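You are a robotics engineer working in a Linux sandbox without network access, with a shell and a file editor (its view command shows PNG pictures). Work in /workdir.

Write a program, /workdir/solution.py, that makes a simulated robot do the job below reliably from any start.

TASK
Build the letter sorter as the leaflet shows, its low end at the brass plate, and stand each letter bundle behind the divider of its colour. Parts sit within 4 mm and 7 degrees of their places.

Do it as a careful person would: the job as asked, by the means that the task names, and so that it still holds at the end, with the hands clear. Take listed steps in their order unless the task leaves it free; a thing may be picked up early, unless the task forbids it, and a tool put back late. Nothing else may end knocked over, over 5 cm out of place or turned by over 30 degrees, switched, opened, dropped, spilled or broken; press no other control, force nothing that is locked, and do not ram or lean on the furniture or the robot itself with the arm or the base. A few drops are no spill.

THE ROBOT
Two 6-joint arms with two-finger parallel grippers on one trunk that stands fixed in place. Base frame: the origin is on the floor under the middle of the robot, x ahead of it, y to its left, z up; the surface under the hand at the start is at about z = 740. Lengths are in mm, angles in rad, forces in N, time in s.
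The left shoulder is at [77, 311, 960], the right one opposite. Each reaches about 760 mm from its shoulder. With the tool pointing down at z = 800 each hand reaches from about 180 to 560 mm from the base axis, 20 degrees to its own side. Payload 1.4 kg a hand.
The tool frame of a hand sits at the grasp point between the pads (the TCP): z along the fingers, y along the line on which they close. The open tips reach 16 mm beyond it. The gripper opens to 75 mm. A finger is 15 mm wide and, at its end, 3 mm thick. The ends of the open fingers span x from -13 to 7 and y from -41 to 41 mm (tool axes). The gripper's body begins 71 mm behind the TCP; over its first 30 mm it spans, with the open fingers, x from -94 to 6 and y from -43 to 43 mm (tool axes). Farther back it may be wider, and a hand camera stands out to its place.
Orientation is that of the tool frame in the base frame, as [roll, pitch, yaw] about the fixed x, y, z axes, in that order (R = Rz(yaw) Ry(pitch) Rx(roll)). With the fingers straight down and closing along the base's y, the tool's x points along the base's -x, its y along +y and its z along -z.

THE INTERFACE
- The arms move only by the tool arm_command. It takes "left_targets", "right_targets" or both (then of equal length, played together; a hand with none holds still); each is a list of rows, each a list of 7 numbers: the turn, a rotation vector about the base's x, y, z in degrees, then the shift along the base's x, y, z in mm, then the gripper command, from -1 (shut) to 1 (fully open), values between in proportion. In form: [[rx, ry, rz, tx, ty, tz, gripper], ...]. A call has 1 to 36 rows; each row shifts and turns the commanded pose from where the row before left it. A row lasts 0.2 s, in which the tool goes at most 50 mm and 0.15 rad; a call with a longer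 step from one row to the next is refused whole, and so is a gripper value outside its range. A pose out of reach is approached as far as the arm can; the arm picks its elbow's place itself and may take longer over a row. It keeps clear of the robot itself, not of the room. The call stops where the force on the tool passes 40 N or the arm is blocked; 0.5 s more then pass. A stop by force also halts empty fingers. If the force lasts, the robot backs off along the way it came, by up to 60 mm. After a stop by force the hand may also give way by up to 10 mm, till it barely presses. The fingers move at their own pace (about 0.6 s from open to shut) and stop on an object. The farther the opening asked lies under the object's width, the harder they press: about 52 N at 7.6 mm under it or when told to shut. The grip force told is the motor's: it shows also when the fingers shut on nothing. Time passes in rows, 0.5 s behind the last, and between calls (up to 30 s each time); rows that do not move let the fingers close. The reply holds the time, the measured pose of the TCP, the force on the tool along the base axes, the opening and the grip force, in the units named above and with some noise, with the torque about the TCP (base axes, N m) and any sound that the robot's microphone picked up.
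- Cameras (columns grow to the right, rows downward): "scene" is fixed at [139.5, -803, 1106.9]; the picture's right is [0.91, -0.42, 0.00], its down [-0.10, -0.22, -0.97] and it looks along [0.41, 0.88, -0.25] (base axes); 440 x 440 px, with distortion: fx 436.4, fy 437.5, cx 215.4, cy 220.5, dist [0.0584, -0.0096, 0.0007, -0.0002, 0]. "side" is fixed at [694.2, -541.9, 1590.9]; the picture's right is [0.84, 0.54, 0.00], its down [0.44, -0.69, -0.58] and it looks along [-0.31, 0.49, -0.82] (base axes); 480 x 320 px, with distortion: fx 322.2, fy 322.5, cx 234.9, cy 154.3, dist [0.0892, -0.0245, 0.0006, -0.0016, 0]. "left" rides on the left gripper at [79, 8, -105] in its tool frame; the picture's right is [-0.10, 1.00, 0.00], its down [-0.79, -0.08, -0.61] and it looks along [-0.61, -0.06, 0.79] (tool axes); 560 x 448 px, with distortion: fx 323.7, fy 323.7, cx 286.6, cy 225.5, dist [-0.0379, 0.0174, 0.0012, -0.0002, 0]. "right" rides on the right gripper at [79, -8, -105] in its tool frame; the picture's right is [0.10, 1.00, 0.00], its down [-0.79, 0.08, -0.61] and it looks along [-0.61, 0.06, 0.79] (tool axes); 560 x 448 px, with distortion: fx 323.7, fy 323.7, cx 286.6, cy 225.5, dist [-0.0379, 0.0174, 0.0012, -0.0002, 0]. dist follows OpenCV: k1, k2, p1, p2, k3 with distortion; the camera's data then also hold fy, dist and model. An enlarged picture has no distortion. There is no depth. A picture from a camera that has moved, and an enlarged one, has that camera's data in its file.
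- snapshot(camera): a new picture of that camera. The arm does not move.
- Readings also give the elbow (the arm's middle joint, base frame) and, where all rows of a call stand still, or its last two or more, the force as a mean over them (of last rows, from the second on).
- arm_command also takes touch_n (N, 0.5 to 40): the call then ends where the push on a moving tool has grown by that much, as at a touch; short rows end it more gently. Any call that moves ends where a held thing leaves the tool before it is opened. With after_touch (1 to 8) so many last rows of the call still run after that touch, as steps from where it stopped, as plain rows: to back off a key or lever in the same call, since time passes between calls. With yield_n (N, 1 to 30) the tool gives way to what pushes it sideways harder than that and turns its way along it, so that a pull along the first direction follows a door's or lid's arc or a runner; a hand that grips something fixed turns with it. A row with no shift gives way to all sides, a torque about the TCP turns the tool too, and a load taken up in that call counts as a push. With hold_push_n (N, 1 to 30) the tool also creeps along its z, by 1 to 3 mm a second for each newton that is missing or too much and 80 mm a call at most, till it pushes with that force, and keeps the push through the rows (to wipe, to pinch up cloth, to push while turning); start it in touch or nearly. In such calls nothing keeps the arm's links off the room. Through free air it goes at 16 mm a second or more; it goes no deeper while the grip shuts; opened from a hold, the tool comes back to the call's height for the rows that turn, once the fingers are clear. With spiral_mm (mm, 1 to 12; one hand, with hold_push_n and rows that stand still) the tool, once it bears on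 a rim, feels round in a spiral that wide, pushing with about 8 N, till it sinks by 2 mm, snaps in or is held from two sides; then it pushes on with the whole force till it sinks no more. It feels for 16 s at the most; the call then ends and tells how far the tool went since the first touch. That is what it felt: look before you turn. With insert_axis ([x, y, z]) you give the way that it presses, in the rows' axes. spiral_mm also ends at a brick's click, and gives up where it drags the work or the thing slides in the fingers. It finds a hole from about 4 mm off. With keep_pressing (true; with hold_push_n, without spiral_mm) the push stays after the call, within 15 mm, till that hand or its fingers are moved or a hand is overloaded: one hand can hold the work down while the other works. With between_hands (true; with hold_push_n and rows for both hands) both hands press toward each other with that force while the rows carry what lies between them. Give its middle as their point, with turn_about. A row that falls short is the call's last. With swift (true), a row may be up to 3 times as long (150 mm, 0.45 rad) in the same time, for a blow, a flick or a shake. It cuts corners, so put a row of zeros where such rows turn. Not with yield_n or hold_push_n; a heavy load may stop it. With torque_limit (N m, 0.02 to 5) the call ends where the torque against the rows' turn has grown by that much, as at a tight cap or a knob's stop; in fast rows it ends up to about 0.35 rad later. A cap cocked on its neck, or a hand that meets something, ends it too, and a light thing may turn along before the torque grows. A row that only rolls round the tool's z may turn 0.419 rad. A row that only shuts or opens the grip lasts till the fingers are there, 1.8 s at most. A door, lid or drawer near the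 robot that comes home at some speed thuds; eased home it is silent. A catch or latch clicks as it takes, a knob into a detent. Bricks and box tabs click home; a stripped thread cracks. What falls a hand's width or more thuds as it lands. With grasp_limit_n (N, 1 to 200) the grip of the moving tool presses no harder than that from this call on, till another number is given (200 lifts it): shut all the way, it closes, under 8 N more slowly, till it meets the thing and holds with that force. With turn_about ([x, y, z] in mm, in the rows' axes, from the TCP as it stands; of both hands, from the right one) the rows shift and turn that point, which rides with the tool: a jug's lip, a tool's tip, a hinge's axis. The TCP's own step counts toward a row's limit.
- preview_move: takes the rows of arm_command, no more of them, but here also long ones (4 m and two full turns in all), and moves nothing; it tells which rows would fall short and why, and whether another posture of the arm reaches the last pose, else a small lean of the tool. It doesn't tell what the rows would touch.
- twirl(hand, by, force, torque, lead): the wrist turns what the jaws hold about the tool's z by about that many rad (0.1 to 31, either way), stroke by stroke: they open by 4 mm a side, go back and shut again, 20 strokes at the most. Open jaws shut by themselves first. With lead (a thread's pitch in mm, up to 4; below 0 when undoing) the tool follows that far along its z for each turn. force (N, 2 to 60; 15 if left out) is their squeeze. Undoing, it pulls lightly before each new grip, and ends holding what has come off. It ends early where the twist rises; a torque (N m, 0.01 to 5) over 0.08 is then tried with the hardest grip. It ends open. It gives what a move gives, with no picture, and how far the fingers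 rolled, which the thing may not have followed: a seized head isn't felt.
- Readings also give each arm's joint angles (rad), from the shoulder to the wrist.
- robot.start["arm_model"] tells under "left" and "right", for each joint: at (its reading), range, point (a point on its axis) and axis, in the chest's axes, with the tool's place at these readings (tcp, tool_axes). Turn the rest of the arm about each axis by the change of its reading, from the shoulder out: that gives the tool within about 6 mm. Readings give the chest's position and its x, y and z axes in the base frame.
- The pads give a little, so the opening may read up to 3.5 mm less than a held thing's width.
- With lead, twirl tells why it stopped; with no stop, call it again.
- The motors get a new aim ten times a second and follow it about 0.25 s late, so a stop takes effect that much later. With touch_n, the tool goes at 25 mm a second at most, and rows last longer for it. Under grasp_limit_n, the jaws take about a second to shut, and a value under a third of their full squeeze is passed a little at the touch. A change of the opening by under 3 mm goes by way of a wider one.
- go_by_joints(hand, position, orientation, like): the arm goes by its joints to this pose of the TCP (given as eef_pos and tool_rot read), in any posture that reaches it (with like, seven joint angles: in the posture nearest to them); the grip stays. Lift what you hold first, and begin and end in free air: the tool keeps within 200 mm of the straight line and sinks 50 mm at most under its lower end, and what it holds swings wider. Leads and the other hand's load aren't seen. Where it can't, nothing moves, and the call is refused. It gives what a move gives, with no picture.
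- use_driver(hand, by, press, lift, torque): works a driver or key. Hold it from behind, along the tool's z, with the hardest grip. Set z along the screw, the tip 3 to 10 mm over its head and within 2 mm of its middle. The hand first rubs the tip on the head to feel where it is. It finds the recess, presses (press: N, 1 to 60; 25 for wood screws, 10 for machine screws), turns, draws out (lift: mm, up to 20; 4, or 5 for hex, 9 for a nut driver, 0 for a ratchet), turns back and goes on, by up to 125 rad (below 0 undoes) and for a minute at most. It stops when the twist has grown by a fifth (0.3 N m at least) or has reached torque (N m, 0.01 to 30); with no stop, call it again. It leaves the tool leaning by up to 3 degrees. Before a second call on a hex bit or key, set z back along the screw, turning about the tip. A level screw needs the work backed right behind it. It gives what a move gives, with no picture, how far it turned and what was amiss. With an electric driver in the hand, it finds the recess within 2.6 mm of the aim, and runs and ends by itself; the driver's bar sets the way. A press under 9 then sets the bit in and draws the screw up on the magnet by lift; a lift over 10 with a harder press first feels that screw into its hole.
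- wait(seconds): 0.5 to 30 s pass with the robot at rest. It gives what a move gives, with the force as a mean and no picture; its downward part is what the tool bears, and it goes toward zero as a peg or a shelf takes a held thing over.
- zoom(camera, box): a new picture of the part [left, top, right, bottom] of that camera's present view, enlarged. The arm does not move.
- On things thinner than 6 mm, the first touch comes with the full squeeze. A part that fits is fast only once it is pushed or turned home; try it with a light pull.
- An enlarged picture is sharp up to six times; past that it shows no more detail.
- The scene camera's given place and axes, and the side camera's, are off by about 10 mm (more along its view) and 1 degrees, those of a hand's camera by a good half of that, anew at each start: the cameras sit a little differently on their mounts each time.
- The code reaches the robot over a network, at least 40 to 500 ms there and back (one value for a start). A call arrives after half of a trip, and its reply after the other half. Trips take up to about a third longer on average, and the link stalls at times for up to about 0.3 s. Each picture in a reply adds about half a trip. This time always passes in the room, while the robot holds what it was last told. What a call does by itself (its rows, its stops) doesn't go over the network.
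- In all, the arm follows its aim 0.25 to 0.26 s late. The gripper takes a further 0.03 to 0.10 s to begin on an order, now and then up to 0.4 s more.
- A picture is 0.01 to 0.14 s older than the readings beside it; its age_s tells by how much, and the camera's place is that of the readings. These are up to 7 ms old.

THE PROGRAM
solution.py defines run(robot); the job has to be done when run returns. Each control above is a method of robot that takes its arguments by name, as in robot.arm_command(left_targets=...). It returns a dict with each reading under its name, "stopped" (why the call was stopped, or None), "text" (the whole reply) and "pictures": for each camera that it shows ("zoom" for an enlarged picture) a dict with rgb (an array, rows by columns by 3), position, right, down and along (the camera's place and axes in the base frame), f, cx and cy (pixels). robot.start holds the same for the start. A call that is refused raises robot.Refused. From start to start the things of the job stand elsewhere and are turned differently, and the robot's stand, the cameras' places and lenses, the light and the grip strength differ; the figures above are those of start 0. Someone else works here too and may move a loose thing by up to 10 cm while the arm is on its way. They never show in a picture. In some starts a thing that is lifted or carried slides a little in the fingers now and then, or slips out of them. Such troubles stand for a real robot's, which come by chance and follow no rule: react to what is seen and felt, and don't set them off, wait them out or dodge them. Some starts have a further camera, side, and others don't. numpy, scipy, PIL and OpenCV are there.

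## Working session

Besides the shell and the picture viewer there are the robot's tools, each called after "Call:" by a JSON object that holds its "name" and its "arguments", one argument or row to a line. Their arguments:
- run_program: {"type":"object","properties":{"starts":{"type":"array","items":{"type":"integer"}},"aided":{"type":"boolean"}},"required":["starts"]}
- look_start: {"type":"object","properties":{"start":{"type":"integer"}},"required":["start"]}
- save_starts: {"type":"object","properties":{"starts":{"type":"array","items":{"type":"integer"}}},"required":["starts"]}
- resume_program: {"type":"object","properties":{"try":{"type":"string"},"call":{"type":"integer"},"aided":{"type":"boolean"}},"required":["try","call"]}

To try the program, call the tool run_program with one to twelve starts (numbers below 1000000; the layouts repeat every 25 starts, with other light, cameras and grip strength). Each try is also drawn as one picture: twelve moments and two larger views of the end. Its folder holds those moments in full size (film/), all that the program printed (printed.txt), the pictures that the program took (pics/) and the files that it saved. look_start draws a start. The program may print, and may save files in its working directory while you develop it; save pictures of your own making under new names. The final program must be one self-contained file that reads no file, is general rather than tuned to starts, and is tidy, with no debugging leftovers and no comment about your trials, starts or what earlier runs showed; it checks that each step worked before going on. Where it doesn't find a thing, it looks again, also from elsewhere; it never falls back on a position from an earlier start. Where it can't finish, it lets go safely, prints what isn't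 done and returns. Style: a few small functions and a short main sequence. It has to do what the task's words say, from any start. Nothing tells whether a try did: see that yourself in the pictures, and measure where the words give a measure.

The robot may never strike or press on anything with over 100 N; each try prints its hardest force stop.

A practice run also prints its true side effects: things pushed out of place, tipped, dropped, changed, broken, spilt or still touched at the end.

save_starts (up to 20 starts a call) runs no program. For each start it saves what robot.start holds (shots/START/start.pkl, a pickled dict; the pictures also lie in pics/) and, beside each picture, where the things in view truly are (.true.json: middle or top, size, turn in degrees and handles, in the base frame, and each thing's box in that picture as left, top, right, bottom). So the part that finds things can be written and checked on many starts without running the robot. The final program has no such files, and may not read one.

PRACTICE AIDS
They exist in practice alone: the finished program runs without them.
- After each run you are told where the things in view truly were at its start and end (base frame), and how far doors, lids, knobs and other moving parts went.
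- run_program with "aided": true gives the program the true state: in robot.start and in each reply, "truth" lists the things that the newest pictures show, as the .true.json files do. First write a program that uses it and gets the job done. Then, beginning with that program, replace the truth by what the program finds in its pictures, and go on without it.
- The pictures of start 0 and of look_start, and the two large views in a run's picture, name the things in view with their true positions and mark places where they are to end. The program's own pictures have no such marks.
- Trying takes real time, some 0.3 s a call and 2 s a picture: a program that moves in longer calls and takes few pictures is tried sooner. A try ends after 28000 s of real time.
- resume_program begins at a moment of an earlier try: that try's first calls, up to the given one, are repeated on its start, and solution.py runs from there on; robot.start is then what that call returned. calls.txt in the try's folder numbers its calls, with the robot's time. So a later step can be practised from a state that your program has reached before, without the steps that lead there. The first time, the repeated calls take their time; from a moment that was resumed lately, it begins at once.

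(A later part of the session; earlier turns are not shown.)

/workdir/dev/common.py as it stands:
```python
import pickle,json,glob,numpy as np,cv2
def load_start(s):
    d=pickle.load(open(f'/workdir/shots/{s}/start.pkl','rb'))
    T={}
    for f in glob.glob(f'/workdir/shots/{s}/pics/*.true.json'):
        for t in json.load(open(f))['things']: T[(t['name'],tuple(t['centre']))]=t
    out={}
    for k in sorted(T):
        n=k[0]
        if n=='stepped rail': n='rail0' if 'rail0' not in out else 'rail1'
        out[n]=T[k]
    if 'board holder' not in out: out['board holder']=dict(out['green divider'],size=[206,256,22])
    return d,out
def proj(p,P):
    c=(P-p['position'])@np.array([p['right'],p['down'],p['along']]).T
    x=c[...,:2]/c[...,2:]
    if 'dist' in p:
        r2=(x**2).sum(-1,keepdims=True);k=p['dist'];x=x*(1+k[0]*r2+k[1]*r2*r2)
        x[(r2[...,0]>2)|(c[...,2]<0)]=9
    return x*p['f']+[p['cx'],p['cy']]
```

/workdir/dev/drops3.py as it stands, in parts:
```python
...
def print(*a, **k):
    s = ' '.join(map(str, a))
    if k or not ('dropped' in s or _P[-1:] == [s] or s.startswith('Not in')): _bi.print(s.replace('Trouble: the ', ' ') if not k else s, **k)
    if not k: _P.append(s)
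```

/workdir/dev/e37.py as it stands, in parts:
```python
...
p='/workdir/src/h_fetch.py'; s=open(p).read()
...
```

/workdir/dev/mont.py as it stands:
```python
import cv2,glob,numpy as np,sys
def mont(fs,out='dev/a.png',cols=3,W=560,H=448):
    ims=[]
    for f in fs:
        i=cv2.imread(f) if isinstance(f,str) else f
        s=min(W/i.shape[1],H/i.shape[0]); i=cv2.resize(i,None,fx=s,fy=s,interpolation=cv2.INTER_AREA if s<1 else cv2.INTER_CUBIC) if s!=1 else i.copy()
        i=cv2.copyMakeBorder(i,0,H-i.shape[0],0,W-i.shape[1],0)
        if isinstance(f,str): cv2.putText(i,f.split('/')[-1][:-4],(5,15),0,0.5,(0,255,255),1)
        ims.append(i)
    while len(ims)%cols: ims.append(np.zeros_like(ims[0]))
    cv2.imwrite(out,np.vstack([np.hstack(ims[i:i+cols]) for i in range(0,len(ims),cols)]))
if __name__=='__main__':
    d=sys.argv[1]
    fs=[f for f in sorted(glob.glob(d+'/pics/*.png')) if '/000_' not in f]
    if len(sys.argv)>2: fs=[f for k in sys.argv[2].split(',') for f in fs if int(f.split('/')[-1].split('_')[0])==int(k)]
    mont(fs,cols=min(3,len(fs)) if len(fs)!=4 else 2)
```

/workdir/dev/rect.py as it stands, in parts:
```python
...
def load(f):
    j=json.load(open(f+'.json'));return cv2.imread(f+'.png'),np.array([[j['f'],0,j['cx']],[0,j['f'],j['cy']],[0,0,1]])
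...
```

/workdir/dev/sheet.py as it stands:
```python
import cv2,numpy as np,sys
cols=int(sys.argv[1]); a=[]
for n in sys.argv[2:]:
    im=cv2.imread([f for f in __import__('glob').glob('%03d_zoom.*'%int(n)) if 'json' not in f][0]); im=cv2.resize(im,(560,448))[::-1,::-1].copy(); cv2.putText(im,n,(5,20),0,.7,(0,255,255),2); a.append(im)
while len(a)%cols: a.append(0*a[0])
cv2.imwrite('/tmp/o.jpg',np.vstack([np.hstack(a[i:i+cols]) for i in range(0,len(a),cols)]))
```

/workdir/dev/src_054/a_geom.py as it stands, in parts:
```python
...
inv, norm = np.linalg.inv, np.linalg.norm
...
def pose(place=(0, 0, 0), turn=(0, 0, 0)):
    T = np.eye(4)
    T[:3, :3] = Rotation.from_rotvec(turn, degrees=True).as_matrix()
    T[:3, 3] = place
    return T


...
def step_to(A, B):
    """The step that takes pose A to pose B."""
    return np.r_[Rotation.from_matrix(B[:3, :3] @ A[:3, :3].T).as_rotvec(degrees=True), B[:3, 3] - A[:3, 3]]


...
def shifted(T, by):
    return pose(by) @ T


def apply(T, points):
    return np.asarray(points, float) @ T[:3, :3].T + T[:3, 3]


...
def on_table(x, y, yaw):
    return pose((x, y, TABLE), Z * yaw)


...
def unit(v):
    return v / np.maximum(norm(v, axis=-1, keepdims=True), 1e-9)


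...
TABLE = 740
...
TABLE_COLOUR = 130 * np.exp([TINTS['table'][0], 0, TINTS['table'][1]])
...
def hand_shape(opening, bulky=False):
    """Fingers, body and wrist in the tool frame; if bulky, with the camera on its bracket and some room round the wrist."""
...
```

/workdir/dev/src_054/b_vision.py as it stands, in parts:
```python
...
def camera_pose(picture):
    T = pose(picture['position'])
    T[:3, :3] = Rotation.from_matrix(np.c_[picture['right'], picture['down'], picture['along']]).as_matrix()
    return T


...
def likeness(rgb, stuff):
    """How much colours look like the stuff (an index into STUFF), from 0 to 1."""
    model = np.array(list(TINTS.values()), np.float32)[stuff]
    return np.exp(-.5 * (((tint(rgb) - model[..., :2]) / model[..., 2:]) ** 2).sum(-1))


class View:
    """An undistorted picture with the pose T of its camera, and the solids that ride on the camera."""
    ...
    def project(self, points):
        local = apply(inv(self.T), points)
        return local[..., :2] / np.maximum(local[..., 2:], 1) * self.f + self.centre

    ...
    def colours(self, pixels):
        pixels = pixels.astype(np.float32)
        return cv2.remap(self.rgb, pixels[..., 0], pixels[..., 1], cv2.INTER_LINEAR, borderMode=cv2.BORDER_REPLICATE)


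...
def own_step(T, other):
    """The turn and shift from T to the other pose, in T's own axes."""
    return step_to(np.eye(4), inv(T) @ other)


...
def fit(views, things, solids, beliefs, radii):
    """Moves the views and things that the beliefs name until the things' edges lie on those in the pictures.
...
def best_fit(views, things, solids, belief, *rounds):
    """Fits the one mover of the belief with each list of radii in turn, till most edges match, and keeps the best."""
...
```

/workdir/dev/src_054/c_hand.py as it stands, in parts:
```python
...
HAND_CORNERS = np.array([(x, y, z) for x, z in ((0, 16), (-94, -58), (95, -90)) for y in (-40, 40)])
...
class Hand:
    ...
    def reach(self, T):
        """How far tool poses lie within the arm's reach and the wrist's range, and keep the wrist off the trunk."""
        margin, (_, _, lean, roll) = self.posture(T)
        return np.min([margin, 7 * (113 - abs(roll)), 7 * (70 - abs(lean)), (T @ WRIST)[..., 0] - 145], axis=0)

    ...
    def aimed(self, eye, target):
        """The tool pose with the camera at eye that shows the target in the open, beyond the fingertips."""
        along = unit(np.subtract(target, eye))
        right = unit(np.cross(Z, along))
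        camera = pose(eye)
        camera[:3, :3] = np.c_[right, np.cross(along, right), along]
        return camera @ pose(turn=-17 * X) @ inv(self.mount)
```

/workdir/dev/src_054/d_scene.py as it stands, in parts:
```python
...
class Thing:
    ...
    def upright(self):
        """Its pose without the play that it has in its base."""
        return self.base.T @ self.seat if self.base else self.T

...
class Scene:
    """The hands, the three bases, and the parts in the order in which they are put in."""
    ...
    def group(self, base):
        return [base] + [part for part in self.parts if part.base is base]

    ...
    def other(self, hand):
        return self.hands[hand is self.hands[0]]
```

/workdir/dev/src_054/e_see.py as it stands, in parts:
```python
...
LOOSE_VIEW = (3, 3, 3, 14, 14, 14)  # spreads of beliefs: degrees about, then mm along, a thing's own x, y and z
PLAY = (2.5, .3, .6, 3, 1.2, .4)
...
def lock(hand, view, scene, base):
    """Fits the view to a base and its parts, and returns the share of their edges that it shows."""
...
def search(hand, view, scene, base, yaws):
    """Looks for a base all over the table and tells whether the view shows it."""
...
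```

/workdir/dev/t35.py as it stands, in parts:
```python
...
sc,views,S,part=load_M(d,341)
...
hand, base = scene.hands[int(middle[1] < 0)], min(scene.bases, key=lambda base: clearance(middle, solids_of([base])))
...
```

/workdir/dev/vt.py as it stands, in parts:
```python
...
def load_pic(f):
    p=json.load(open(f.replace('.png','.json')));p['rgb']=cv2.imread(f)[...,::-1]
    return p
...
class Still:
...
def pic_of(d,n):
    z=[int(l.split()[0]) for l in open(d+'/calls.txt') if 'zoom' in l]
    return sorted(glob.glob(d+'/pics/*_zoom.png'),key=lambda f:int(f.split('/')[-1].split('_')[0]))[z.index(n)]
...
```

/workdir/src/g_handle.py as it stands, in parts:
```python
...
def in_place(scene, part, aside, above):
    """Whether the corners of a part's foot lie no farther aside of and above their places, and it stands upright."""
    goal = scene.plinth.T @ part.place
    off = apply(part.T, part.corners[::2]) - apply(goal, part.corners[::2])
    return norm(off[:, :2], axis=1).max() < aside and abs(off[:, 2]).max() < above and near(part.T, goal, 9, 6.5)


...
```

View /tmp/o.jpg

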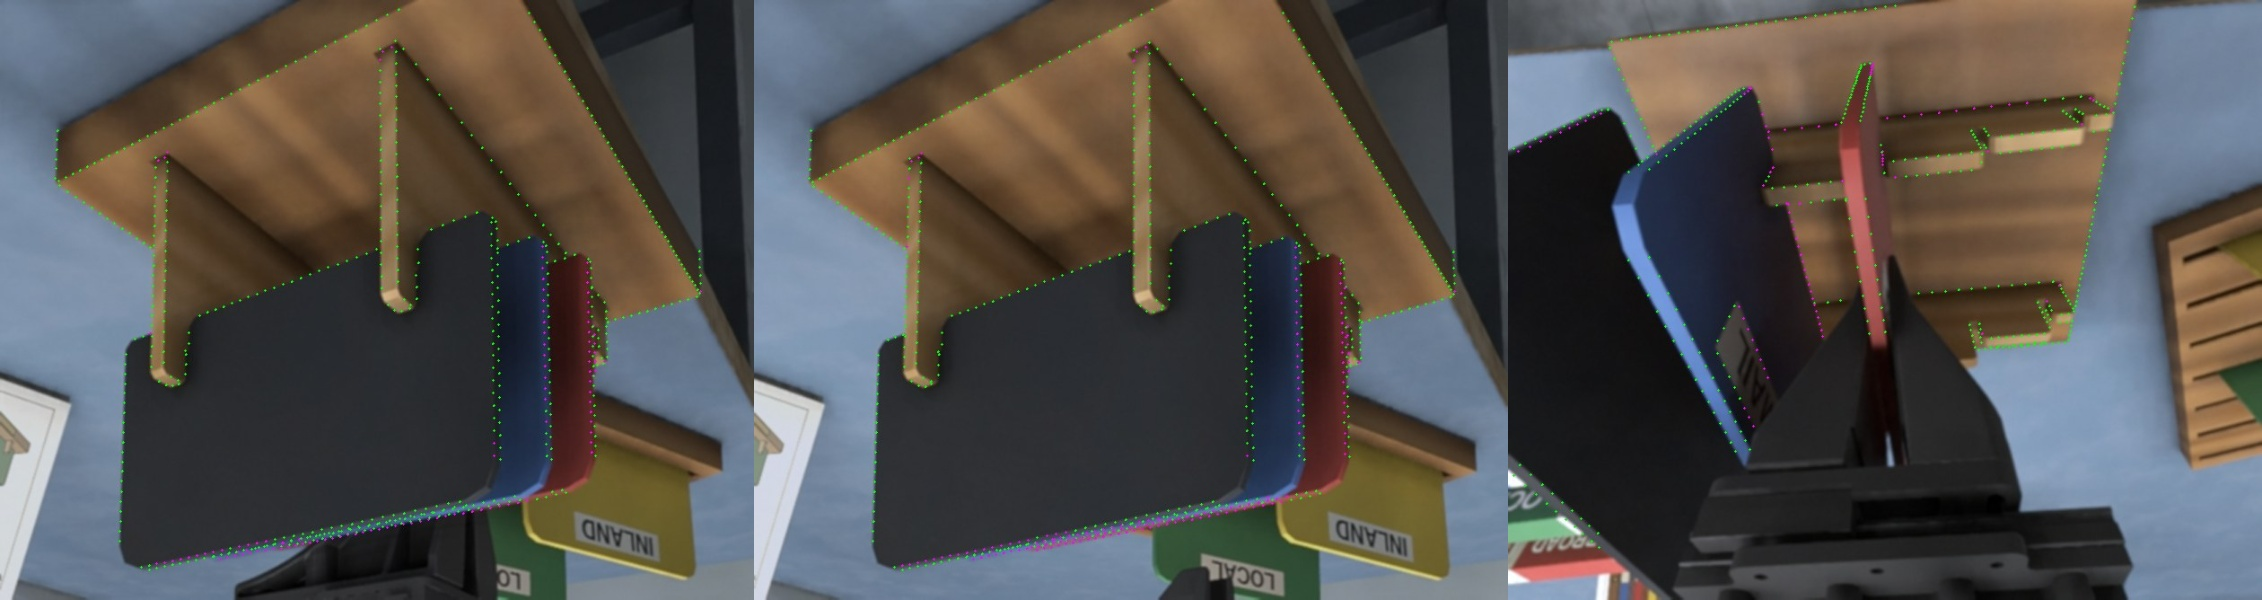

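```bash
cd /workdir/runs/054_start410/pics; python3 /workdir/dev/sheet.py 3 248 251 252 255 284 413 && echo ok
```

```text
ok
```

View /tmp/o.jpg

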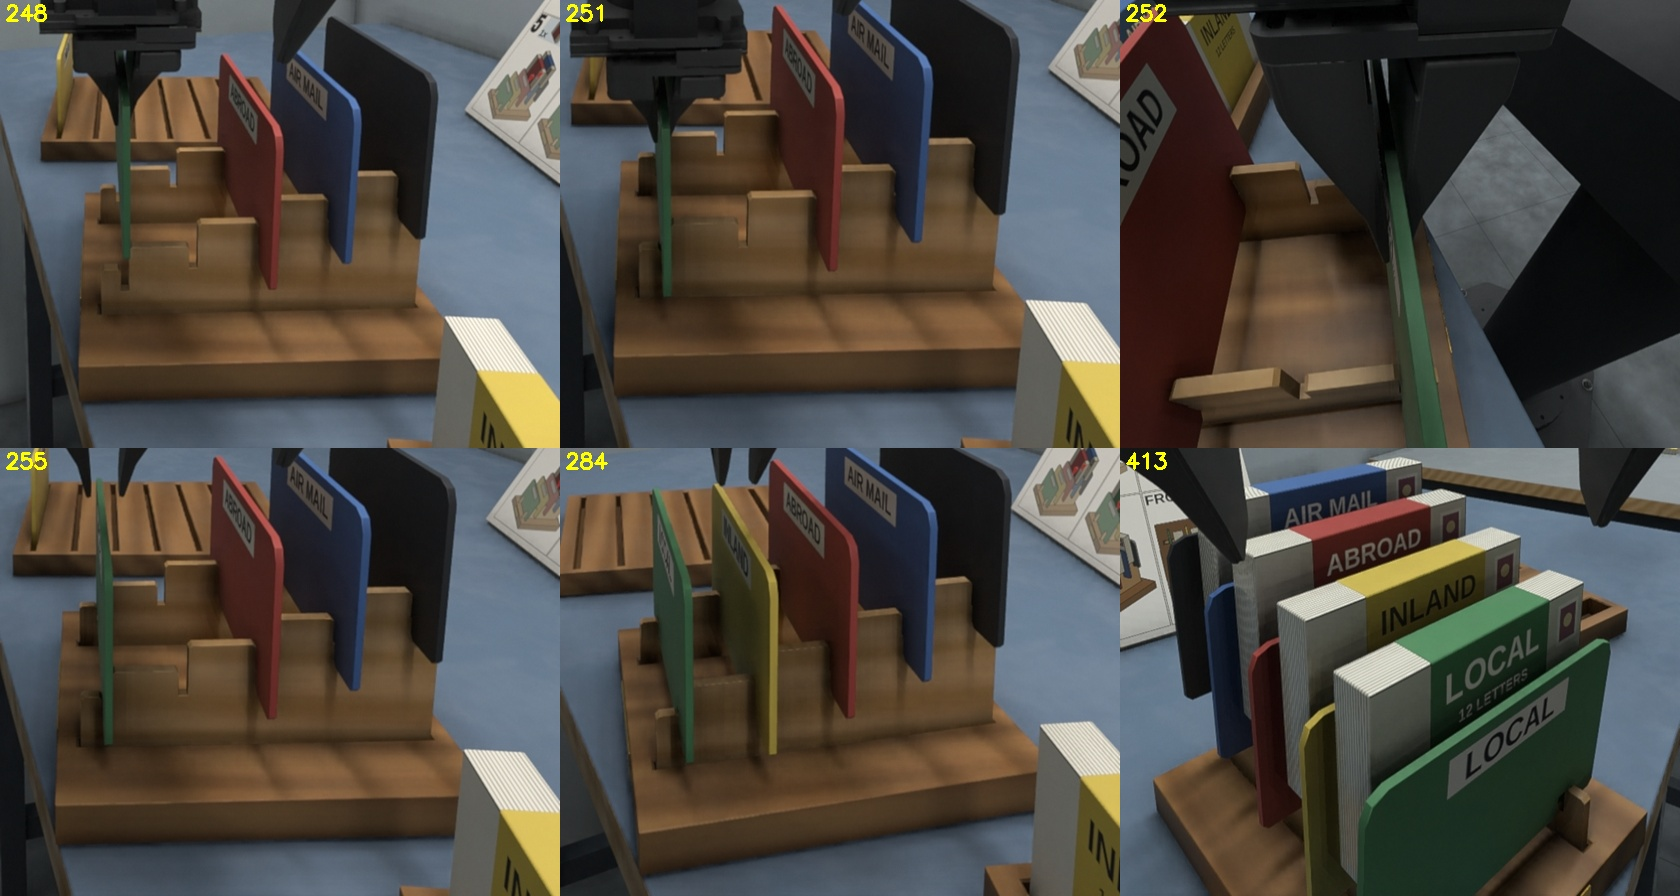

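```bash
cd /workdir; sed -n 1,45p dev/t41.py; cat > dev/t61.py <<'E'
import glob,pickle,sys,numpy as np,re
np.set_printoptions(precision=0,suppress=True,linewidth=200)
for d in sorted(sum([glob.glob(f'runs/{b}_start*') for b in sys.argv[1:]],[]),key=lambda d:int(d.split('start')[1])%25):
    out={}
    for f in sorted(glob.glob(d+'/st_*_w.pkl')):
        s=pickle.load(open(f,'rb')); p=[h['part'] for h in s['hands'].values() if h['part']]
        if not p or p[0] in out: continue
        T=s['T']['plinth']@s['place'][p[0]]; v=s['views'][0][:3,3]-T[:3,3]-[0,0,50]
        n=s['T']['plinth'][:3,0 if 'rail' in p[0] else 1]
        out[p[0]]=np.degrees(np.arcsin(-v@n/np.linalg.norm(v)))
    print(d[5:],int(d.split('start')[1])%25,np.array(list(out.values())))
E
python3 dev/t61.py 049 050 053
```

```text
from vt import *
def load_m(d,n):
    S=pickle.load(open(d+'/st_%03d_m.pkl'%n,'rb'));sc=Scene(Still(int(d.split('start')[-1])));by={t.name:t for t in sc.things}
    for t in sc.things: t.T,t.base,t.seat,t.place=S['T'][t.name],by.get(S['base'][t.name]),S['seat'][t.name],S['place'][t.name]
    for h in sc.hands:
        H=S['hands'][h.name];h.read,h.mount=H['read'],H['mount'];h.error=step_to(h.read,H['T'])
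    sc.front=S['front'];return sc
if __name__=='__main__':
  for n in (94,102):
    sc=load_m('/workdir/runs/046_start157',n);part=sc.parts[1]
    (grips, slants, cost), solids = loose_grips(part), solids_of(sc.things) + [sc.table()]
    tools, pinch = part.T @ grips @ slants, abs(grips[:, 1, 1]) < .5
    for i in np.nonzero(pinch)[0][:2]:
        h=sc.hands[0]
        print(tools[i][:3,3],tools[i][:3,2],tools[i][:3,0],spare_reach(h,tools[i],tools[i]@pose(-80*Z)),[h.reach(shifted(tools[i],u*Z)).round() for u in (0,40,80,120)],gap_on_the_way(tools[i]@pose(-13*Z),68,solids))
049_start0 0 [ 46.  40. -36. -40. -20. -39. -35. -29. -19. -35. -32.]
049_start1 1 [-45. -40.  41.  40.  37.  22.  29.  39.  41.  24.  43.]
053_start301 1 [-46. -39.  38.  43.  34.  25.  30.  39.  42.  24.  36.]
049_start2 2 [-43. -38.  40.  39.  41.  28.  35.  41.  42.  38.  39.]
053_start302 2 [-46. -38.  41.  40.  41.  34.  36.  41.  41.  37.  41.]
049_start3 3 [-39. -26. -56. -50. -50. -38. -48.  54.  49.  51.  47.]
053_start303 3 [-38. -25. -57. -52. -52. -46. -50.  57.  56.  51.  55.]
049_start4 4 [-49. -46.  41.  39.  28.  17.]
050_start4 4 [-48. -46.  42.  39.  30.  18.  23.  42.  42.  26.  41.]
053_start304 4 [-49. -46.  41.  42.  29.  17.  22.  43.  40.  29.  41.]
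049_start5 5 [-49. -46.  41.  38.  42.  16.  21.  39.  41.  34.  40.]
053_start305 5 [-49. -47.  38.  42.  37.  11.  22.  40.  40.  30.  39.]
049_start6 6 [-47. -48.  40.  38.  37.  16.  21.  42.  43.  32.  40.]
053_start306 6 [-45. -37.  42.  37.  37.  25.  30.  38.  41.  16.  37.]
049_start7 7 [-44. -43.  40.  42.  36.  19.  23.  41.  40.  32.  42.]
053_start307 7 [-47. -45.  39.  39.  36.  19.  24.  38.  42.  30.  40.]
049_start8 8 [-38. -40.  40.  41.  38.  29.  39.  37.  39.  14.  32.]
053_start308 8 [-37. -39.  40.  37.  30.  21.  27.  36.  41.  20.  26.]
049_start9 9 [-54. -53.  38.  29.  17.  -2.  12.  40.  42.  25.  34.]
053_start309 9 [-45. -41.  38.  38.  29.  18.  24.  35.  40.  19.  26.]
049_start10 10 [-52. -53.  42.  40.  19.   8.  13.  40.  42.  34.  38.]
050_start10 10 [-53. -49.  41.  23.  17.   3.  12.  42.  41.  33.  35.]
049_start11 11 [-49. -42.  41.  38.  29.  16.  21.  42.  41.  32.  38.]
053_start311 11 [-35. -36.  41.  39.  36.  19.  29.  40.  41.  20.  29.]
050_start12 12 [-38. -30. -49. -47. -42. -38. -44.  46.  51.  45.  47.]
053_start312 12 [-40. -32. -45. -50. -43. -39. -43.  49.  52.  44.  42.]
050_start13 13 [ 51.  52. -12. -21. -22. -39. -38. -39. -32. -41. -41.]
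050_start14 14 [-43. -42.  42.  39.  40.  18.  19.  43.  40.  29.  39.]
050_start15 15 [-49. -45.  40.  37.  29.  17.  23.  43.  40.  26.  32.]
050_start16 16 [-47. -47.  40.  38.  25.  12.  22.  44.  43.  30.  38.]
050_start17 17 [-46. -44.  38.  39.  30.  14.  25.  45.  43.  26.  37.]
050_start18 18 [-39. -28. -52. -42. -40. -47. -44.  63.  62.  62.  64.]
050_start19 19 [-49. -50.  38.  36.  24.  18.  24.  41.  42.  22.  28.]
050_start20 20 [-37. -27. -55. -52. -50. -40. -47.  52.  46.  43.  50.]
050_start21 21 [ 31.  38.  50.  48.  43.  40.  48. -54. -54. -54. -52.]
053_start323 23 [ 40.  39. -31. -37. -38. -37. -39. -40. -42. -39. -41.]
```

```bash
cd /workdir/dev; cat vt.py | head -30; cat > t62.py <<'E'
from vt import *
import glob
def load(f):
    S=pickle.load(open(f,'rb'));sc=Scene(Still(0));by={t.name:t for t in sc.things}
    for t in sc.things: t.T,t.base,t.seat,t.place=S['T'][t.name],by.get(S['base'][t.name]),S['seat'][t.name],S['place'][t.name]
    for h in sc.hands:
        H=S['hands'][h.name];h.read,h.mount=H['read'],H['mount'];h.error=step_to(h.read,H['T']);h.hold=H['hold'];h.part=by.get(H['part']);h.lens={**h.lens,**H['lens']}
    sc.front=S['front'];return sc
def first(d,name):
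    for f in sorted(glob.glob('/workdir/runs/'+d+'/st_*_w.pkl')):
        if any(h['part']==name for h in pickle.load(open(f,'rb'))['hands'].values()): return load(f)
if __name__=='__main__':
  np.set_printoptions(precision=0,suppress=True,linewidth=220)
  for d in ('049_start9','050_start10'):
    sc=first(d,'green divider');c,hand=sc.hands;place=sc.plinth.T@c.part.place;tool=place@inv(c.hold)
    print(d,place[:3,3],tool[:3,3],10*tool[:3,0],10*tool[:3,2],apply(tool,HAND_CORNERS)[:,:2].ravel())
    target = apply(place, 50 * Z)
    for z in (990,1020,1100):
      print('z',z,list(range(30,481,30)))
      for y in range(190,491,60):
        o=[]
        for x in range(30,481,30):
            e=np.array([x,-y,z]);T=hand.aimed(e,target)
            room=norm((apply(T, HAND_CORNERS)[:, None] - apply(tool, HAND_CORNERS))[..., :2], axis=-1).min()
            a=np.degrees(np.arcsin(-unit(e-target)@sc.plinth.T[:3,1]))
            o.append('%3d/%3d'%(a,room) if hand.reach(T)>5 else '   .   ')
        print(y,' '.join(o))
E
python3 t62.py
```

```text
import sys,time,os; sys.path.insert(0,'/workdir/dev')
from common import load_start,json,glob,pickle
from mont import mont
for f in sorted(glob.glob('/workdir/src/[a-z]_*.py')): exec(compile(open(f).read() if 'a_geom' in f else open(f).read(),f,'exec'))
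np.set_printoptions(precision=2,suppress=True,linewidth=160,legacy='1.25')
def heading(T): return bearing(T[:, 0])
def load_pic(f):
    p=json.load(open(f.replace('.png','.json')));p['rgb']=cv2.imread(f)[...,::-1]
    return p
def true_poses(s):
    d,T=load_start(s%25)
    return [on_table(*T[n]['centre'][:2],T[n]['yaw']) for n in ('board holder','letter holder','sorter plinth')]
def overlay(view,things,solids,k=2):
    im=cv2.resize(np.clip(view.rgb[...,::-1],0,255).astype(np.uint8),None,fx=k,fy=k,interpolation=cv2.INTER_CUBIC)
    for t in things:
        s=visible_edges(view,t.shape,t.T,[(o.shape,o.T) for o in solids])
        if not len(s): continue
        off,st,g,w=edge_candidates(view,s,4)
        ok=((abs(off)<1.3)&(st>.15)).any(1)
        for u,o in zip((view.project(s[:,:3])+.5)*k-.5,ok): cv2.circle(im,tuple(np.round(u*4).astype(int)),4,(0,255,0) if o else (255,0,255),-1,8,2)
    return im
class Still:
    def __init__(s,st,f=None): s.start,_=load_start(st%25);s.f=f
    def zoom(s,camera,box): return dict(pictures=dict(zoom=load_pic(s.f)))
def rundir(d):
    return d if os.path.isdir(d) else sorted(glob.glob('/workdir/runs/*_start%s'%d))[-1]
def pic_of(d,n):
    z=[int(l.split()[0]) for l in open(d+'/calls.txt') if 'zoom' in l]
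    return sorted(glob.glob(d+'/pics/*_zoom.png'),key=lambda f:int(f.split('/')[-1].split('_')[0]))[z.index(n)]
def load_state(d,n,tag=None):
049_start9 [281. -58. 766.] [281. -56. 828.] [ 2. 10.  0.] [ -0.   0. -10.] [ 242.  -49.  321.  -63.  226. -142.  305. -156.  259.   44.  337.   30.]
z 990 [30, 60, 90, 120, 150, 180, 210, 240, 270, 300, 330, 360, 390, 420, 450, 480]
190    .       .       .     30/ 10  24/ 11  18/ 20  12/ 11   4/ 22  -2/ 26 -10/ 19 -18/ 16 -25/  4 -32/ 26 -37/ 22    .       .   
250    .       .       .     24/ 35  19/ 28  14/ 30   8/ 19   1/ 14  -4/ 21 -11/ 18 -17/ 19 -23/ 25 -29/ 15 -35/ 12    .       .   
310    .       .       .       .       .     10/ 14   5/  2   0/  7  -5/ 18 -11/ 29 -16/ 38 -22/ 26 -27/ 18    .       .       .   
370    .       .       .       .     11/ 82   7/ 71   2/ 65  -1/ 64  -6/ 63 -11/ 65 -16/ 68 -20/ 68    .       .       .       .   
430    .       .       .       .       .       .       .       .       .       .       .       .       .       .       .       .   
490    .       .       .       .       .       .       .       .       .       .       .       .       .       .       .       .   
z 1020 [30, 60, 90, 120, 150, 180, 210, 240, 270, 300, 330, 360, 390, 420, 450, 480]
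190    .       .     32/ 20  27/  7  22/ 13  17/ 19  10/ 12   4/ 27  -2/ 33  -9/ 26 -16/ 17 -23/  3 -29/ 24 -34/ 18    .       .   
250    .       .       .     23/ 37  18/ 28  13/ 31   7/ 20   1/  9  -4/ 16 -10/ 16 -16/ 16 -22/ 22 -27/ 14 -32/ 17    .       .   
310    .       .       .       .     14/ 27   9/ 13   4/  6   0/  8  -5/ 19 -10/ 28 -16/ 39 -21/ 27 -25/ 16    .       .       .   
370    .       .       .       .     11/ 77   7/ 66   2/ 60  -1/ 58  -6/ 59 -10/ 61 -15/ 64    .       .       .       .       .   
430    .       .       .       .       .       .       .       .       .       .       .       .       .       .       .       .   
490    .       .       .       .       .       .       .       .       .       .       .       .       .       .       .       .   
z 1100 [30, 60, 90, 120, 150, 180, 210, 240, 270, 300, 330, 360, 390, 420, 450, 480]
190    .       .     26/ 25  22/  3  18/ 15  13/ 19   8/ 11   3/ 25  -2/ 39  -7/ 30 -12/ 16 -18/  3    .       .       .       .   
250    .       .     23/ 26  19/ 39  15/ 28  10/ 27   6/ 20   1/  7  -3/  8  -8/ 14 -13/ 15    .       .       .       .       .   
310    .       .       .       .     12/ 23   8/ 13   4/  4   0/ 11  -4/ 22  -9/ 29    .       .       .       .       .       .   
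370    .       .       .       .       .       .       .       .       .       .       .       .       .       .       .       .   
430    .       .       .       .       .       .       .       .       .       .       .       .       .       .       .       .   
490    .       .       .       .       .       .       .       .       .       .       .       .       .       .       .       .   
050_start10 [287.   8. 766.] [286.   7. 827.] [ 2. 10.  0.] [  0.   0. -10.] [247.  16. 325.  -2. 227. -76. 305. -94. 267. 108. 345.  91.]
z 990 [30, 60, 90, 120, 150, 180, 210, 240, 270, 300, 330, 360, 390, 420, 450, 480]
190    .       .       .     22/ 33  17/ 27  12/ 29   6/ 18   0/ 19  -5/ 16 -12/ 12 -18/ 13 -24/ 18 -30/ 18 -36/  3    .       .   
250    .       .       .     17/ 43  12/ 25   8/ 11   3/  4  -2/ 11  -7/ 21 -12/ 30 -18/ 39 -23/ 25 -28/ 13 -33/ 18    .       .   
310    .       .       .       .      9/ 78   5/ 67   0/ 61  -3/ 60  -8/ 58 -13/ 60 -17/ 61 -22/ 60 -26/ 66    .       .       .   
370    .       .       .       .      6/139   2/132  -1/127  -5/124  -9/121 -13/121    .       .       .       .       .       .   
430    .       .       .       .       .       .       .       .       .       .       .       .       .       .       .       .   
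490    .       .       .       .       .       .       .       .       .       .       .       .       .       .       .       .   
z 1020 [30, 60, 90, 120, 150, 180, 210, 240, 270, 300, 330, 360, 390, 420, 450, 480]
190    .       .       .     21/ 36  16/ 28  11/ 29   6/ 16   0/ 15  -5/ 14 -11/ 10 -17/ 11 -23/ 16 -28/ 15 -33/  7    .       .   
250    .       .       .     16/ 39  12/ 23   7/ 10   3/  3  -1/ 13  -7/ 23 -12/ 30 -17/ 40 -22/ 27 -27/ 13    .       .       .   
310    .       .       .       .      9/ 73   4/ 62   0/ 56  -3/ 55  -8/ 53 -12/ 56 -17/ 57 -21/ 56    .       .       .       .   
370    .       .       .       .      6/134   2/126  -1/122  -5/119  -8/116    .       .       .       .       .       .       .   
430    .       .       .       .       .       .       .       .       .       .       .       .       .       .       .       .   
490    .       .       .       .       .       .       .       .       .       .       .       .       .       .       .       .   
z 1100 [30, 60, 90, 120, 150, 180, 210, 240, 270, 300, 330, 360, 390, 420, 450, 480]
190    .       .     21/ 29  18/ 35  13/ 29   9/ 25   5/ 18   0/  4  -4/ 11  -9/  9 -14/ 11    .       .       .       .       .   
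250    .       .       .     14/ 34  10/ 20   6/ 13   2/  2  -1/ 17  -6/ 26 -10/ 32 -14/ 39    .       .       .       .       .   
310    .       .       .       .      8/ 63   4/ 53   0/ 47  -3/ 47  -7/ 46    .       .       .       .       .       .       .   
370    .       .       .       .       .       .       .       .       .       .       .       .       .       .       .       .   
430    .       .       .       .       .       .       .       .       .       .       .       .       .       .       .       .   
490    .       .       .       .       .       .       .       .       .       .       .       .       .       .       .       .   
```

```bash
cd /workdir/runs/054_start409; python3 - <<'E'
import json,glob,re,numpy as np
z=[l.split() for l in open('calls.txt') if 'zoom' in l]
for c,f in zip(z,sorted(glob.glob('pics/*_zoom.json'))):
    if 345<=int(c[0])<=375:
        d=json.load(open(f)); print(c[:2],f, np.round(d['position']), np.round(d['along'],2), round(d['f']))
E
ls film
```

```text
['345', '633.2'] pics/390_zoom.json [ 178.  323. 1022.] [ 0.28 -0.95 -0.13] 708
['346', '633.8'] pics/391_zoom.json [ 292. -120. 1001.] [-0.06  0.64 -0.77] 315
['348', '641.3'] pics/393_zoom.json [ 178.  323. 1022.] [ 0.28 -0.95 -0.13] 740
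['349', '641.9'] pics/394_zoom.json [ 292. -121.  987.] [-0.06  0.64 -0.77] 315
['352', '650.5'] pics/397_zoom.json [ 178.  323. 1022.] [ 0.28 -0.95 -0.13] 741
['355', '658.4'] pics/400_zoom.json [ 316. -391. 1087.] [ 0.03  0.64 -0.77] 315
['357', '662.5'] pics/402_zoom.json [ 314. -390.  976.] [ 0.05  0.61 -0.79] 315
['361', '668.8'] pics/407_zoom.json [ 175.  324. 1022.] [ 0.37 -0.93 -0.09] 315
['365', '680.6'] pics/411_zoom.json [ 263. -361. 1093.] [ 0.47  0.36 -0.81] 315
['366', '681.6'] pics/412_zoom.json [ 263. -361. 1093.] [ 0.47  0.36 -0.81] 315
['368', '687.4'] pics/414_zoom.json [ 254. -124. 1057.] [ 0.29 -0.79 -0.54] 315
['370', '692.2'] pics/416_zoom.json [ 102. -271. 1048.] [ 0.86 -0.17 -0.48] 315
['373', '704.2'] pics/420_zoom.json [ 290. -273. 1097.] [ 0.25 -0.44 -0.86] 315
['374', '704.6'] pics/421_zoom.json [ 290. -273. 1097.] [ 0.25 -0.44 -0.86] 315
00_0s.png
01_47s.png
02_69s.png
03_119s.png
04_174s.png
05_219s.png
06_307s.png
07_384s.png
08_534s.png
09_744s.png
10_828s.png
11_948s.png
```

```bash
cd /workdir/dev; cat > t63.py <<'E'
from t62 import *
d='/workdir/runs/054_start410/pics/'
ref=first('050_start10','green divider')
def cast_of(n,h):
    p=load_pic(d+'%03d_zoom.png'%n);view=View(p,camera_pose(p))
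    rgb = view.colours(view.project(np.mgrid[360:700:8, -500:500:8, TABLE:TABLE + 1][..., 0].T)).reshape(-1, 3);cast=np.ones(3)
    for _ in range(6): cast = TABLE_COLOUR / np.average(rgb, axis=0, weights=likeness(rgb * cast, 0) ** .3)
    return cast
casts=[cast_of(2,0),cast_of(4,1)]
for n,count in ((255,6),(267,6),(284,7),(316,8),(413,11),(417,11)):
  for start in (0,12):
    sc=Scene(Still(10));p=load_pic(d+'%03d_zoom.png'%n);i=int(p['position'][1]<0);h=sc.hands[i];h.mount=ref.hands[i].mount
    sc.plinth.T=on_table(364,-13,-104)
    for part in sc.parts[:count]: part.base,part.seat=sc.plinth,part.place;part.T=part.upright()
    g=sc.parts[5];g.T=g.T@pose((-start/3,0,start))
    view=View(p,camera_pose(p),casts[i],[(h.shape,inv(h.mount))])
    best_fit([view],sc.group(sc.plinth),sc.things,(view,view.T,LOOSE_VIEW,None),(40,10,4),(90,30,10,4))
    s=lock(h,view,sc,sc.plinth)
    ang=np.degrees(np.arcsin(abs(unit(apply(inv(g.T), view.T[:3, 3]) - g.middle)[1])))
    print(n,start,'angle %.0f share %.2f'%(ang,s),'green %.2f'%g.share,own_step(g.upright(),g.T),in_place(sc,g,4,3.5),[round(t.share,1) for t in sc.parts[:count]])
E
python3 t63.py
```

```text
255 0 angle 2 share 0.88 green 0.81 [-0.81 -0.08 -0.48 -1.86  0.24  0.09] True [0.8, 0.8, 0.9, 0.9, 0.9, 0.8]
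255 12 angle 2 share 0.88 green 0.81 [-0.83 -0.08 -0.48 -1.81  0.21  0.09] True [0.8, 0.8, 0.9, 0.9, 0.9, 0.8]
267 0 angle 6 share 0.80 green 0.54 [-1.9  -0.07 -0.81 -3.76  0.16  0.14] True [0.8, 0.9, 0.6, 0.9, 0.8, 0.5]
267 12 angle 6 share 0.80 green 0.52 [-1.89 -0.07 -0.81 -3.76  0.17  0.14] True [0.8, 0.9, 0.6, 0.9, 0.8, 0.5]
284 0 angle 6 share 0.86 green 0.62 [ -1.34  -0.45  -0.59 -12.47   1.57   0.34] False [0.7, 0.8, 0.9, 1.0, 0.9, 0.6, 1.0]
284 12 angle 6 share 0.85 green 0.60 [ -1.3   -0.47  -0.54 -13.     1.59   0.36] False [0.8, 0.8, 1.0, 1.0, 0.9, 0.6, 1.0]
316 0 angle 29 share 0.87 green 0.72 [-5.51  0.03  0.42  6.87  2.83  0.36] False [0.9, 0.6, 0.7, 0.9, 1.0, 0.7, 1.0, 0.9]
316 12 angle 29 share 0.87 green 0.74 [-4.9   0.06  0.44  6.65  3.23  0.6 ] False [0.9, 0.6, 0.7, 0.9, 1.0, 0.7, 1.0, 0.9]
413 0 angle 28 share 0.86 green 0.73 [-0.85 -0.09 -0.15  1.94  3.33  0.38] False [0.2, 0.8, 0.5, 0.8, 0.9, 0.7, 0.9, 0.9, 0.9, 0.9, 0.9]
413 12 angle 28 share 0.86 green 0.73 [-0.85 -0.09 -0.15  1.94  3.33  0.38] False [0.2, 0.8, 0.5, 0.8, 0.9, 0.7, 0.9, 0.9, 0.9, 0.9, 0.9]
417 0 angle 29 share 0.85 green 0.62 [ 3.66  0.04  0.14 -5.12  0.5   0.05] False [0.5, 0.6, 0.8, 0.9, 0.9, 0.6, 0.9, 0.9, 0.9, 0.9, 0.7]
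417 12 angle 29 share 0.85 green 0.62 [ 3.66  0.04  0.14 -5.12  0.5   0.05] False [0.5, 0.6, 0.8, 0.9, 0.9, 0.6, 0.9, 0.9, 0.9, 0.9, 0.7]
```

```bash
cd /workdir/dev; nproc; cat > t64.py <<'E'
import os; os.environ['OMP_NUM_THREADS']=os.environ['OPENBLAS_NUM_THREADS']='1'
from t62 import *
import re, multiprocessing as mp
cv2.setNumThreads(0)
def cases():
    for d in sorted(sum([glob.glob(f'/workdir/runs/{b}_start*') for b in ('049','050','053')],[])):
        part=None;st=0
        for l in open(d+'/log.txt'):
            m=re.search(r' put (\w+ \w+)$',l.strip())
            if m: part,st=m[1],1
            elif '!!' in l: st=0
            elif st==1 and 'let_go' in l: st=2
            elif st==2 and ' sight ' in l: st=0; yield d,int(l.split()[0]),part,l.split()[3]
def setup(c,fault):
    d,n,name,hn=c;f=d+'/st_%03d_s.pkl'%n;sc=load(f);S=pickle.load(open(f,'rb'));h=sc.hands[hn=='r'];o=sc.other(h);o.shape=hand_shape(S['hands'][o.name]['width'])
    view=View(load_pic(pic_of(d,n)),S['view'],S['hands'][h.name]['balance'],[(h.shape,inv(h.mount))])
    part=[p for p in sc.parts if p.name==name][0]
    part.seat=part.place=part.place@inv(fault)
    lock(h,view,sc,sc.plinth)
    return sc,h,view,part
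FAULTS=[np.eye(4),pose((4,0,12)),pose((-4,0,12)),pose((1,0,6),4*Y)]
def one(c):
    out=[]
    for fault in FAULTS[:1 if 'bundle' in c[2] else 4]:
        sc,h,view,part=setup(c,fault)
        ang=np.degrees(np.arcsin(abs(unit(apply(inv(part.T), view.T[:3, 3]) - part.middle)[1])))
        r=[ang,part.share,in_place(sc,part,4,3.5)]
        part.T=shifted(part.upright(),10*Z)
        best_fit([view],[part],sc.things+[sc.other(h)],(part,part.T,(2.5,3,.6,3,.6,6),None),(18,8,4),(40,10,4))
        fit([view],[part],sc.things+[sc.other(h)],[(part,part.T,PLAY,None)],(4,))
        out.append(r+[part.share,in_place(sc,part,4,3.5)])
    return out
if __name__=='__main__':
    C=list(cases());R=mp.Pool().map(one,C,4);pickle.dump((C,R),open('t64.pkl','wb'));print(len(C))
E
time python3 t64.py; cat > t65.py <<'E'
import pickle,numpy as np
C,R=pickle.load(open('t64.pkl','rb'))
for kind in ('rail','divider','bundle'):
  for f in range(1 if kind=='bundle' else 4):
    A=np.array([r[f] for c,r in zip(C,R) if kind in c[2]],float)
    for lo,hi in ((0,15),(15,25),(25,90)):
        B=A[(A[:,0]>=lo)&(A[:,0]<hi)]
        if not len(B): continue
        old=(B[:,1]>.3)&(B[:,2]>0)
        print(kind,f,lo,len(B),'accepted: old',old.sum(),'new',[int((old&~((B[:,3]>B[:,1]+m)&(B[:,4]==0))).sum()) for m in (0,.03,.06,.1,.15)])
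E
python3 t65.py
```

```text
2
395
rail 0 25 72 accepted: old 72 new [72, 72, 72, 72, 72]
rail 1 25 72 accepted: old 1 new [1, 1, 1, 1, 1]
rail 2 25 72 accepted: old 10 new [1, 3, 5, 7, 8]
rail 3 25 72 accepted: old 17 new [0, 0, 0, 0, 0]
divider 0 0 12 accepted: old 10 new [10, 10, 10, 10, 10]
divider 0 15 35 accepted: old 35 new [35, 35, 35, 35, 35]
divider 0 25 136 accepted: old 133 new [133, 133, 133, 133, 133]
divider 1 0 10 accepted: old 3 new [0, 0, 2, 2, 2]
divider 1 15 24 accepted: old 0 new [0, 0, 0, 0, 0]
divider 1 25 149 accepted: old 6 new [2, 3, 3, 3, 5]
divider 2 0 10 accepted: old 0 new [0, 0, 0, 0, 0]
divider 2 15 25 accepted: old 0 new [0, 0, 0, 0, 0]
divider 2 25 148 accepted: old 9 new [3, 5, 5, 6, 7]
divider 3 0 12 accepted: old 6 new [1, 2, 3, 3, 3]
divider 3 15 33 accepted: old 8 new [0, 0, 0, 0, 0]
divider 3 25 138 accepted: old 49 new [2, 3, 3, 3, 3]
bundle 0 0 1 accepted: old 1 new [1, 1, 1, 1, 1]
bundle 0 15 9 accepted: old 9 new [9, 9, 9, 9, 9]
bundle 0 25 130 accepted: old 130 new [130, 130, 130, 130, 130]
real	2m25.441s
user	4m40.695s
sys	0m3.857s
```

```bash
cd /workdir/dev; cat > t66.py <<'E'
import pickle,numpy as np
np.set_printoptions(precision=2,suppress=True,linewidth=200)
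C,R=pickle.load(open('t64.pkl','rb'))
for kind in ('rail','divider','bundle'):
    A=np.array([r[0] for c,r in zip(C,R) if kind in c[2]],float)
    print(kind,np.percentile(A[:,1],(0,2,5,10,25,50)), 'alt out of place by margin', np.sort((A[:,3]-A[:,1])[A[:,4]==0])[-6:])
for c,r in zip(C,R):
    for f,x in enumerate(r):
        ok=x[1]>.3 and x[2] and not (x[3]>x[1] and not x[4])
        if ok!=(f==0): print(c[0][-12:],c[1:3],f,np.array(x,float),'true share %.2f'%r[0][1])
E
python3 t66.py
```

```text
rail [0.79 0.85 0.86 0.87 0.9  0.93] alt out of place by margin []
divider [0.1  0.32 0.6  0.64 0.81 0.93] alt out of place by margin [-0.07 -0.04  0.03  0.11]
bundle [0.79 0.81 0.83 0.85 0.87 0.91] alt out of place by margin []
/049_start10 (350, 'green divider') 0 [8.67 0.8  0.   0.91 0.  ] true share 0.80
s/049_start4 (237, 'green divider') 0 [13.92  0.1   1.    0.13  0.  ] true share 0.10
/050_start10 (200, 'green divider') 3 [2.62 0.91 1.   0.83 0.  ] true share 0.83
/050_start13 (110, 'second rail') 1 [52.39  0.88  1.    0.87  0.  ] true share 0.85
/050_start20 (197, 'red divider') 0 [49.66  0.29  1.    0.3   1.  ] true share 0.29
/050_start20 (197, 'red divider') 1 [49.25  0.32  1.    0.29  0.  ] true share 0.29
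/050_start20 (197, 'red divider') 2 [48.88  0.34  1.    0.3   0.  ] true share 0.29
053_start303 (193, 'red divider') 0 [51.35  0.26  1.    0.26  1.  ] true share 0.26
053_start303 (193, 'red divider') 2 [50.57  0.34  1.    0.26  0.  ] true share 0.26
053_start303 (193, 'red divider') 3 [53.37  0.33  1.    0.26  0.  ] true share 0.26
053_start303 (245, 'red divider') 0 [51.64  0.25  1.    0.26  1.  ] true share 0.25
053_start303 (245, 'red divider') 1 [51.26  0.31  1.    0.26  0.  ] true share 0.25
053_start303 (245, 'red divider') 3 [53.83  0.33  1.    0.26  0.  ] true share 0.25
053_start307 (127, 'first rail') 2 [55.11  0.87  1.    0.86  0.  ] true share 0.91
053_start312 (247, 'blue divider') 2 [48.7   0.61  1.    0.55  0.  ] true share 0.57
```

```bash
cd /workdir; grep -l 'built and filled' runs/0[345]*/printed.txt | wc -l; for f in $(grep -l 'Not in place' runs/0[345]*/printed.txt); do echo $f $(grep -c 'Giving up' $f) $(grep 'Not in place' $f | cut -c1-80); done; cat dev/ed.py
```

```text
111
runs/030_start135/printed.txt 1 Not in place: green bundle, yellow bundle.
runs/042_start148/printed.txt 1 Not in place: first rail, second rail, black divider, blue divider, red divider,
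runs/044_start157/printed.txt 1 Not in place: second rail, black divider, blue divider, red divider, green divid
runs/049_start4/printed.txt 1 Not in place: green divider, yellow divider, red bundle, blue bundle, green bund
runs/054_start409/printed.txt 1 Not in place: yellow bundle.
runs/054_start410/printed.txt 0 Not in place: green divider.
def sub(p,a,b):
    p='/workdir/'+(p if '/' in p else __import__('glob').glob('/workdir/src/'+p+'_*.py')[0][9:])
    s=open(p).read();assert s.count(a)==1,(p,s.count(a),a);open(p,'w').write(s.replace(a,b))
```

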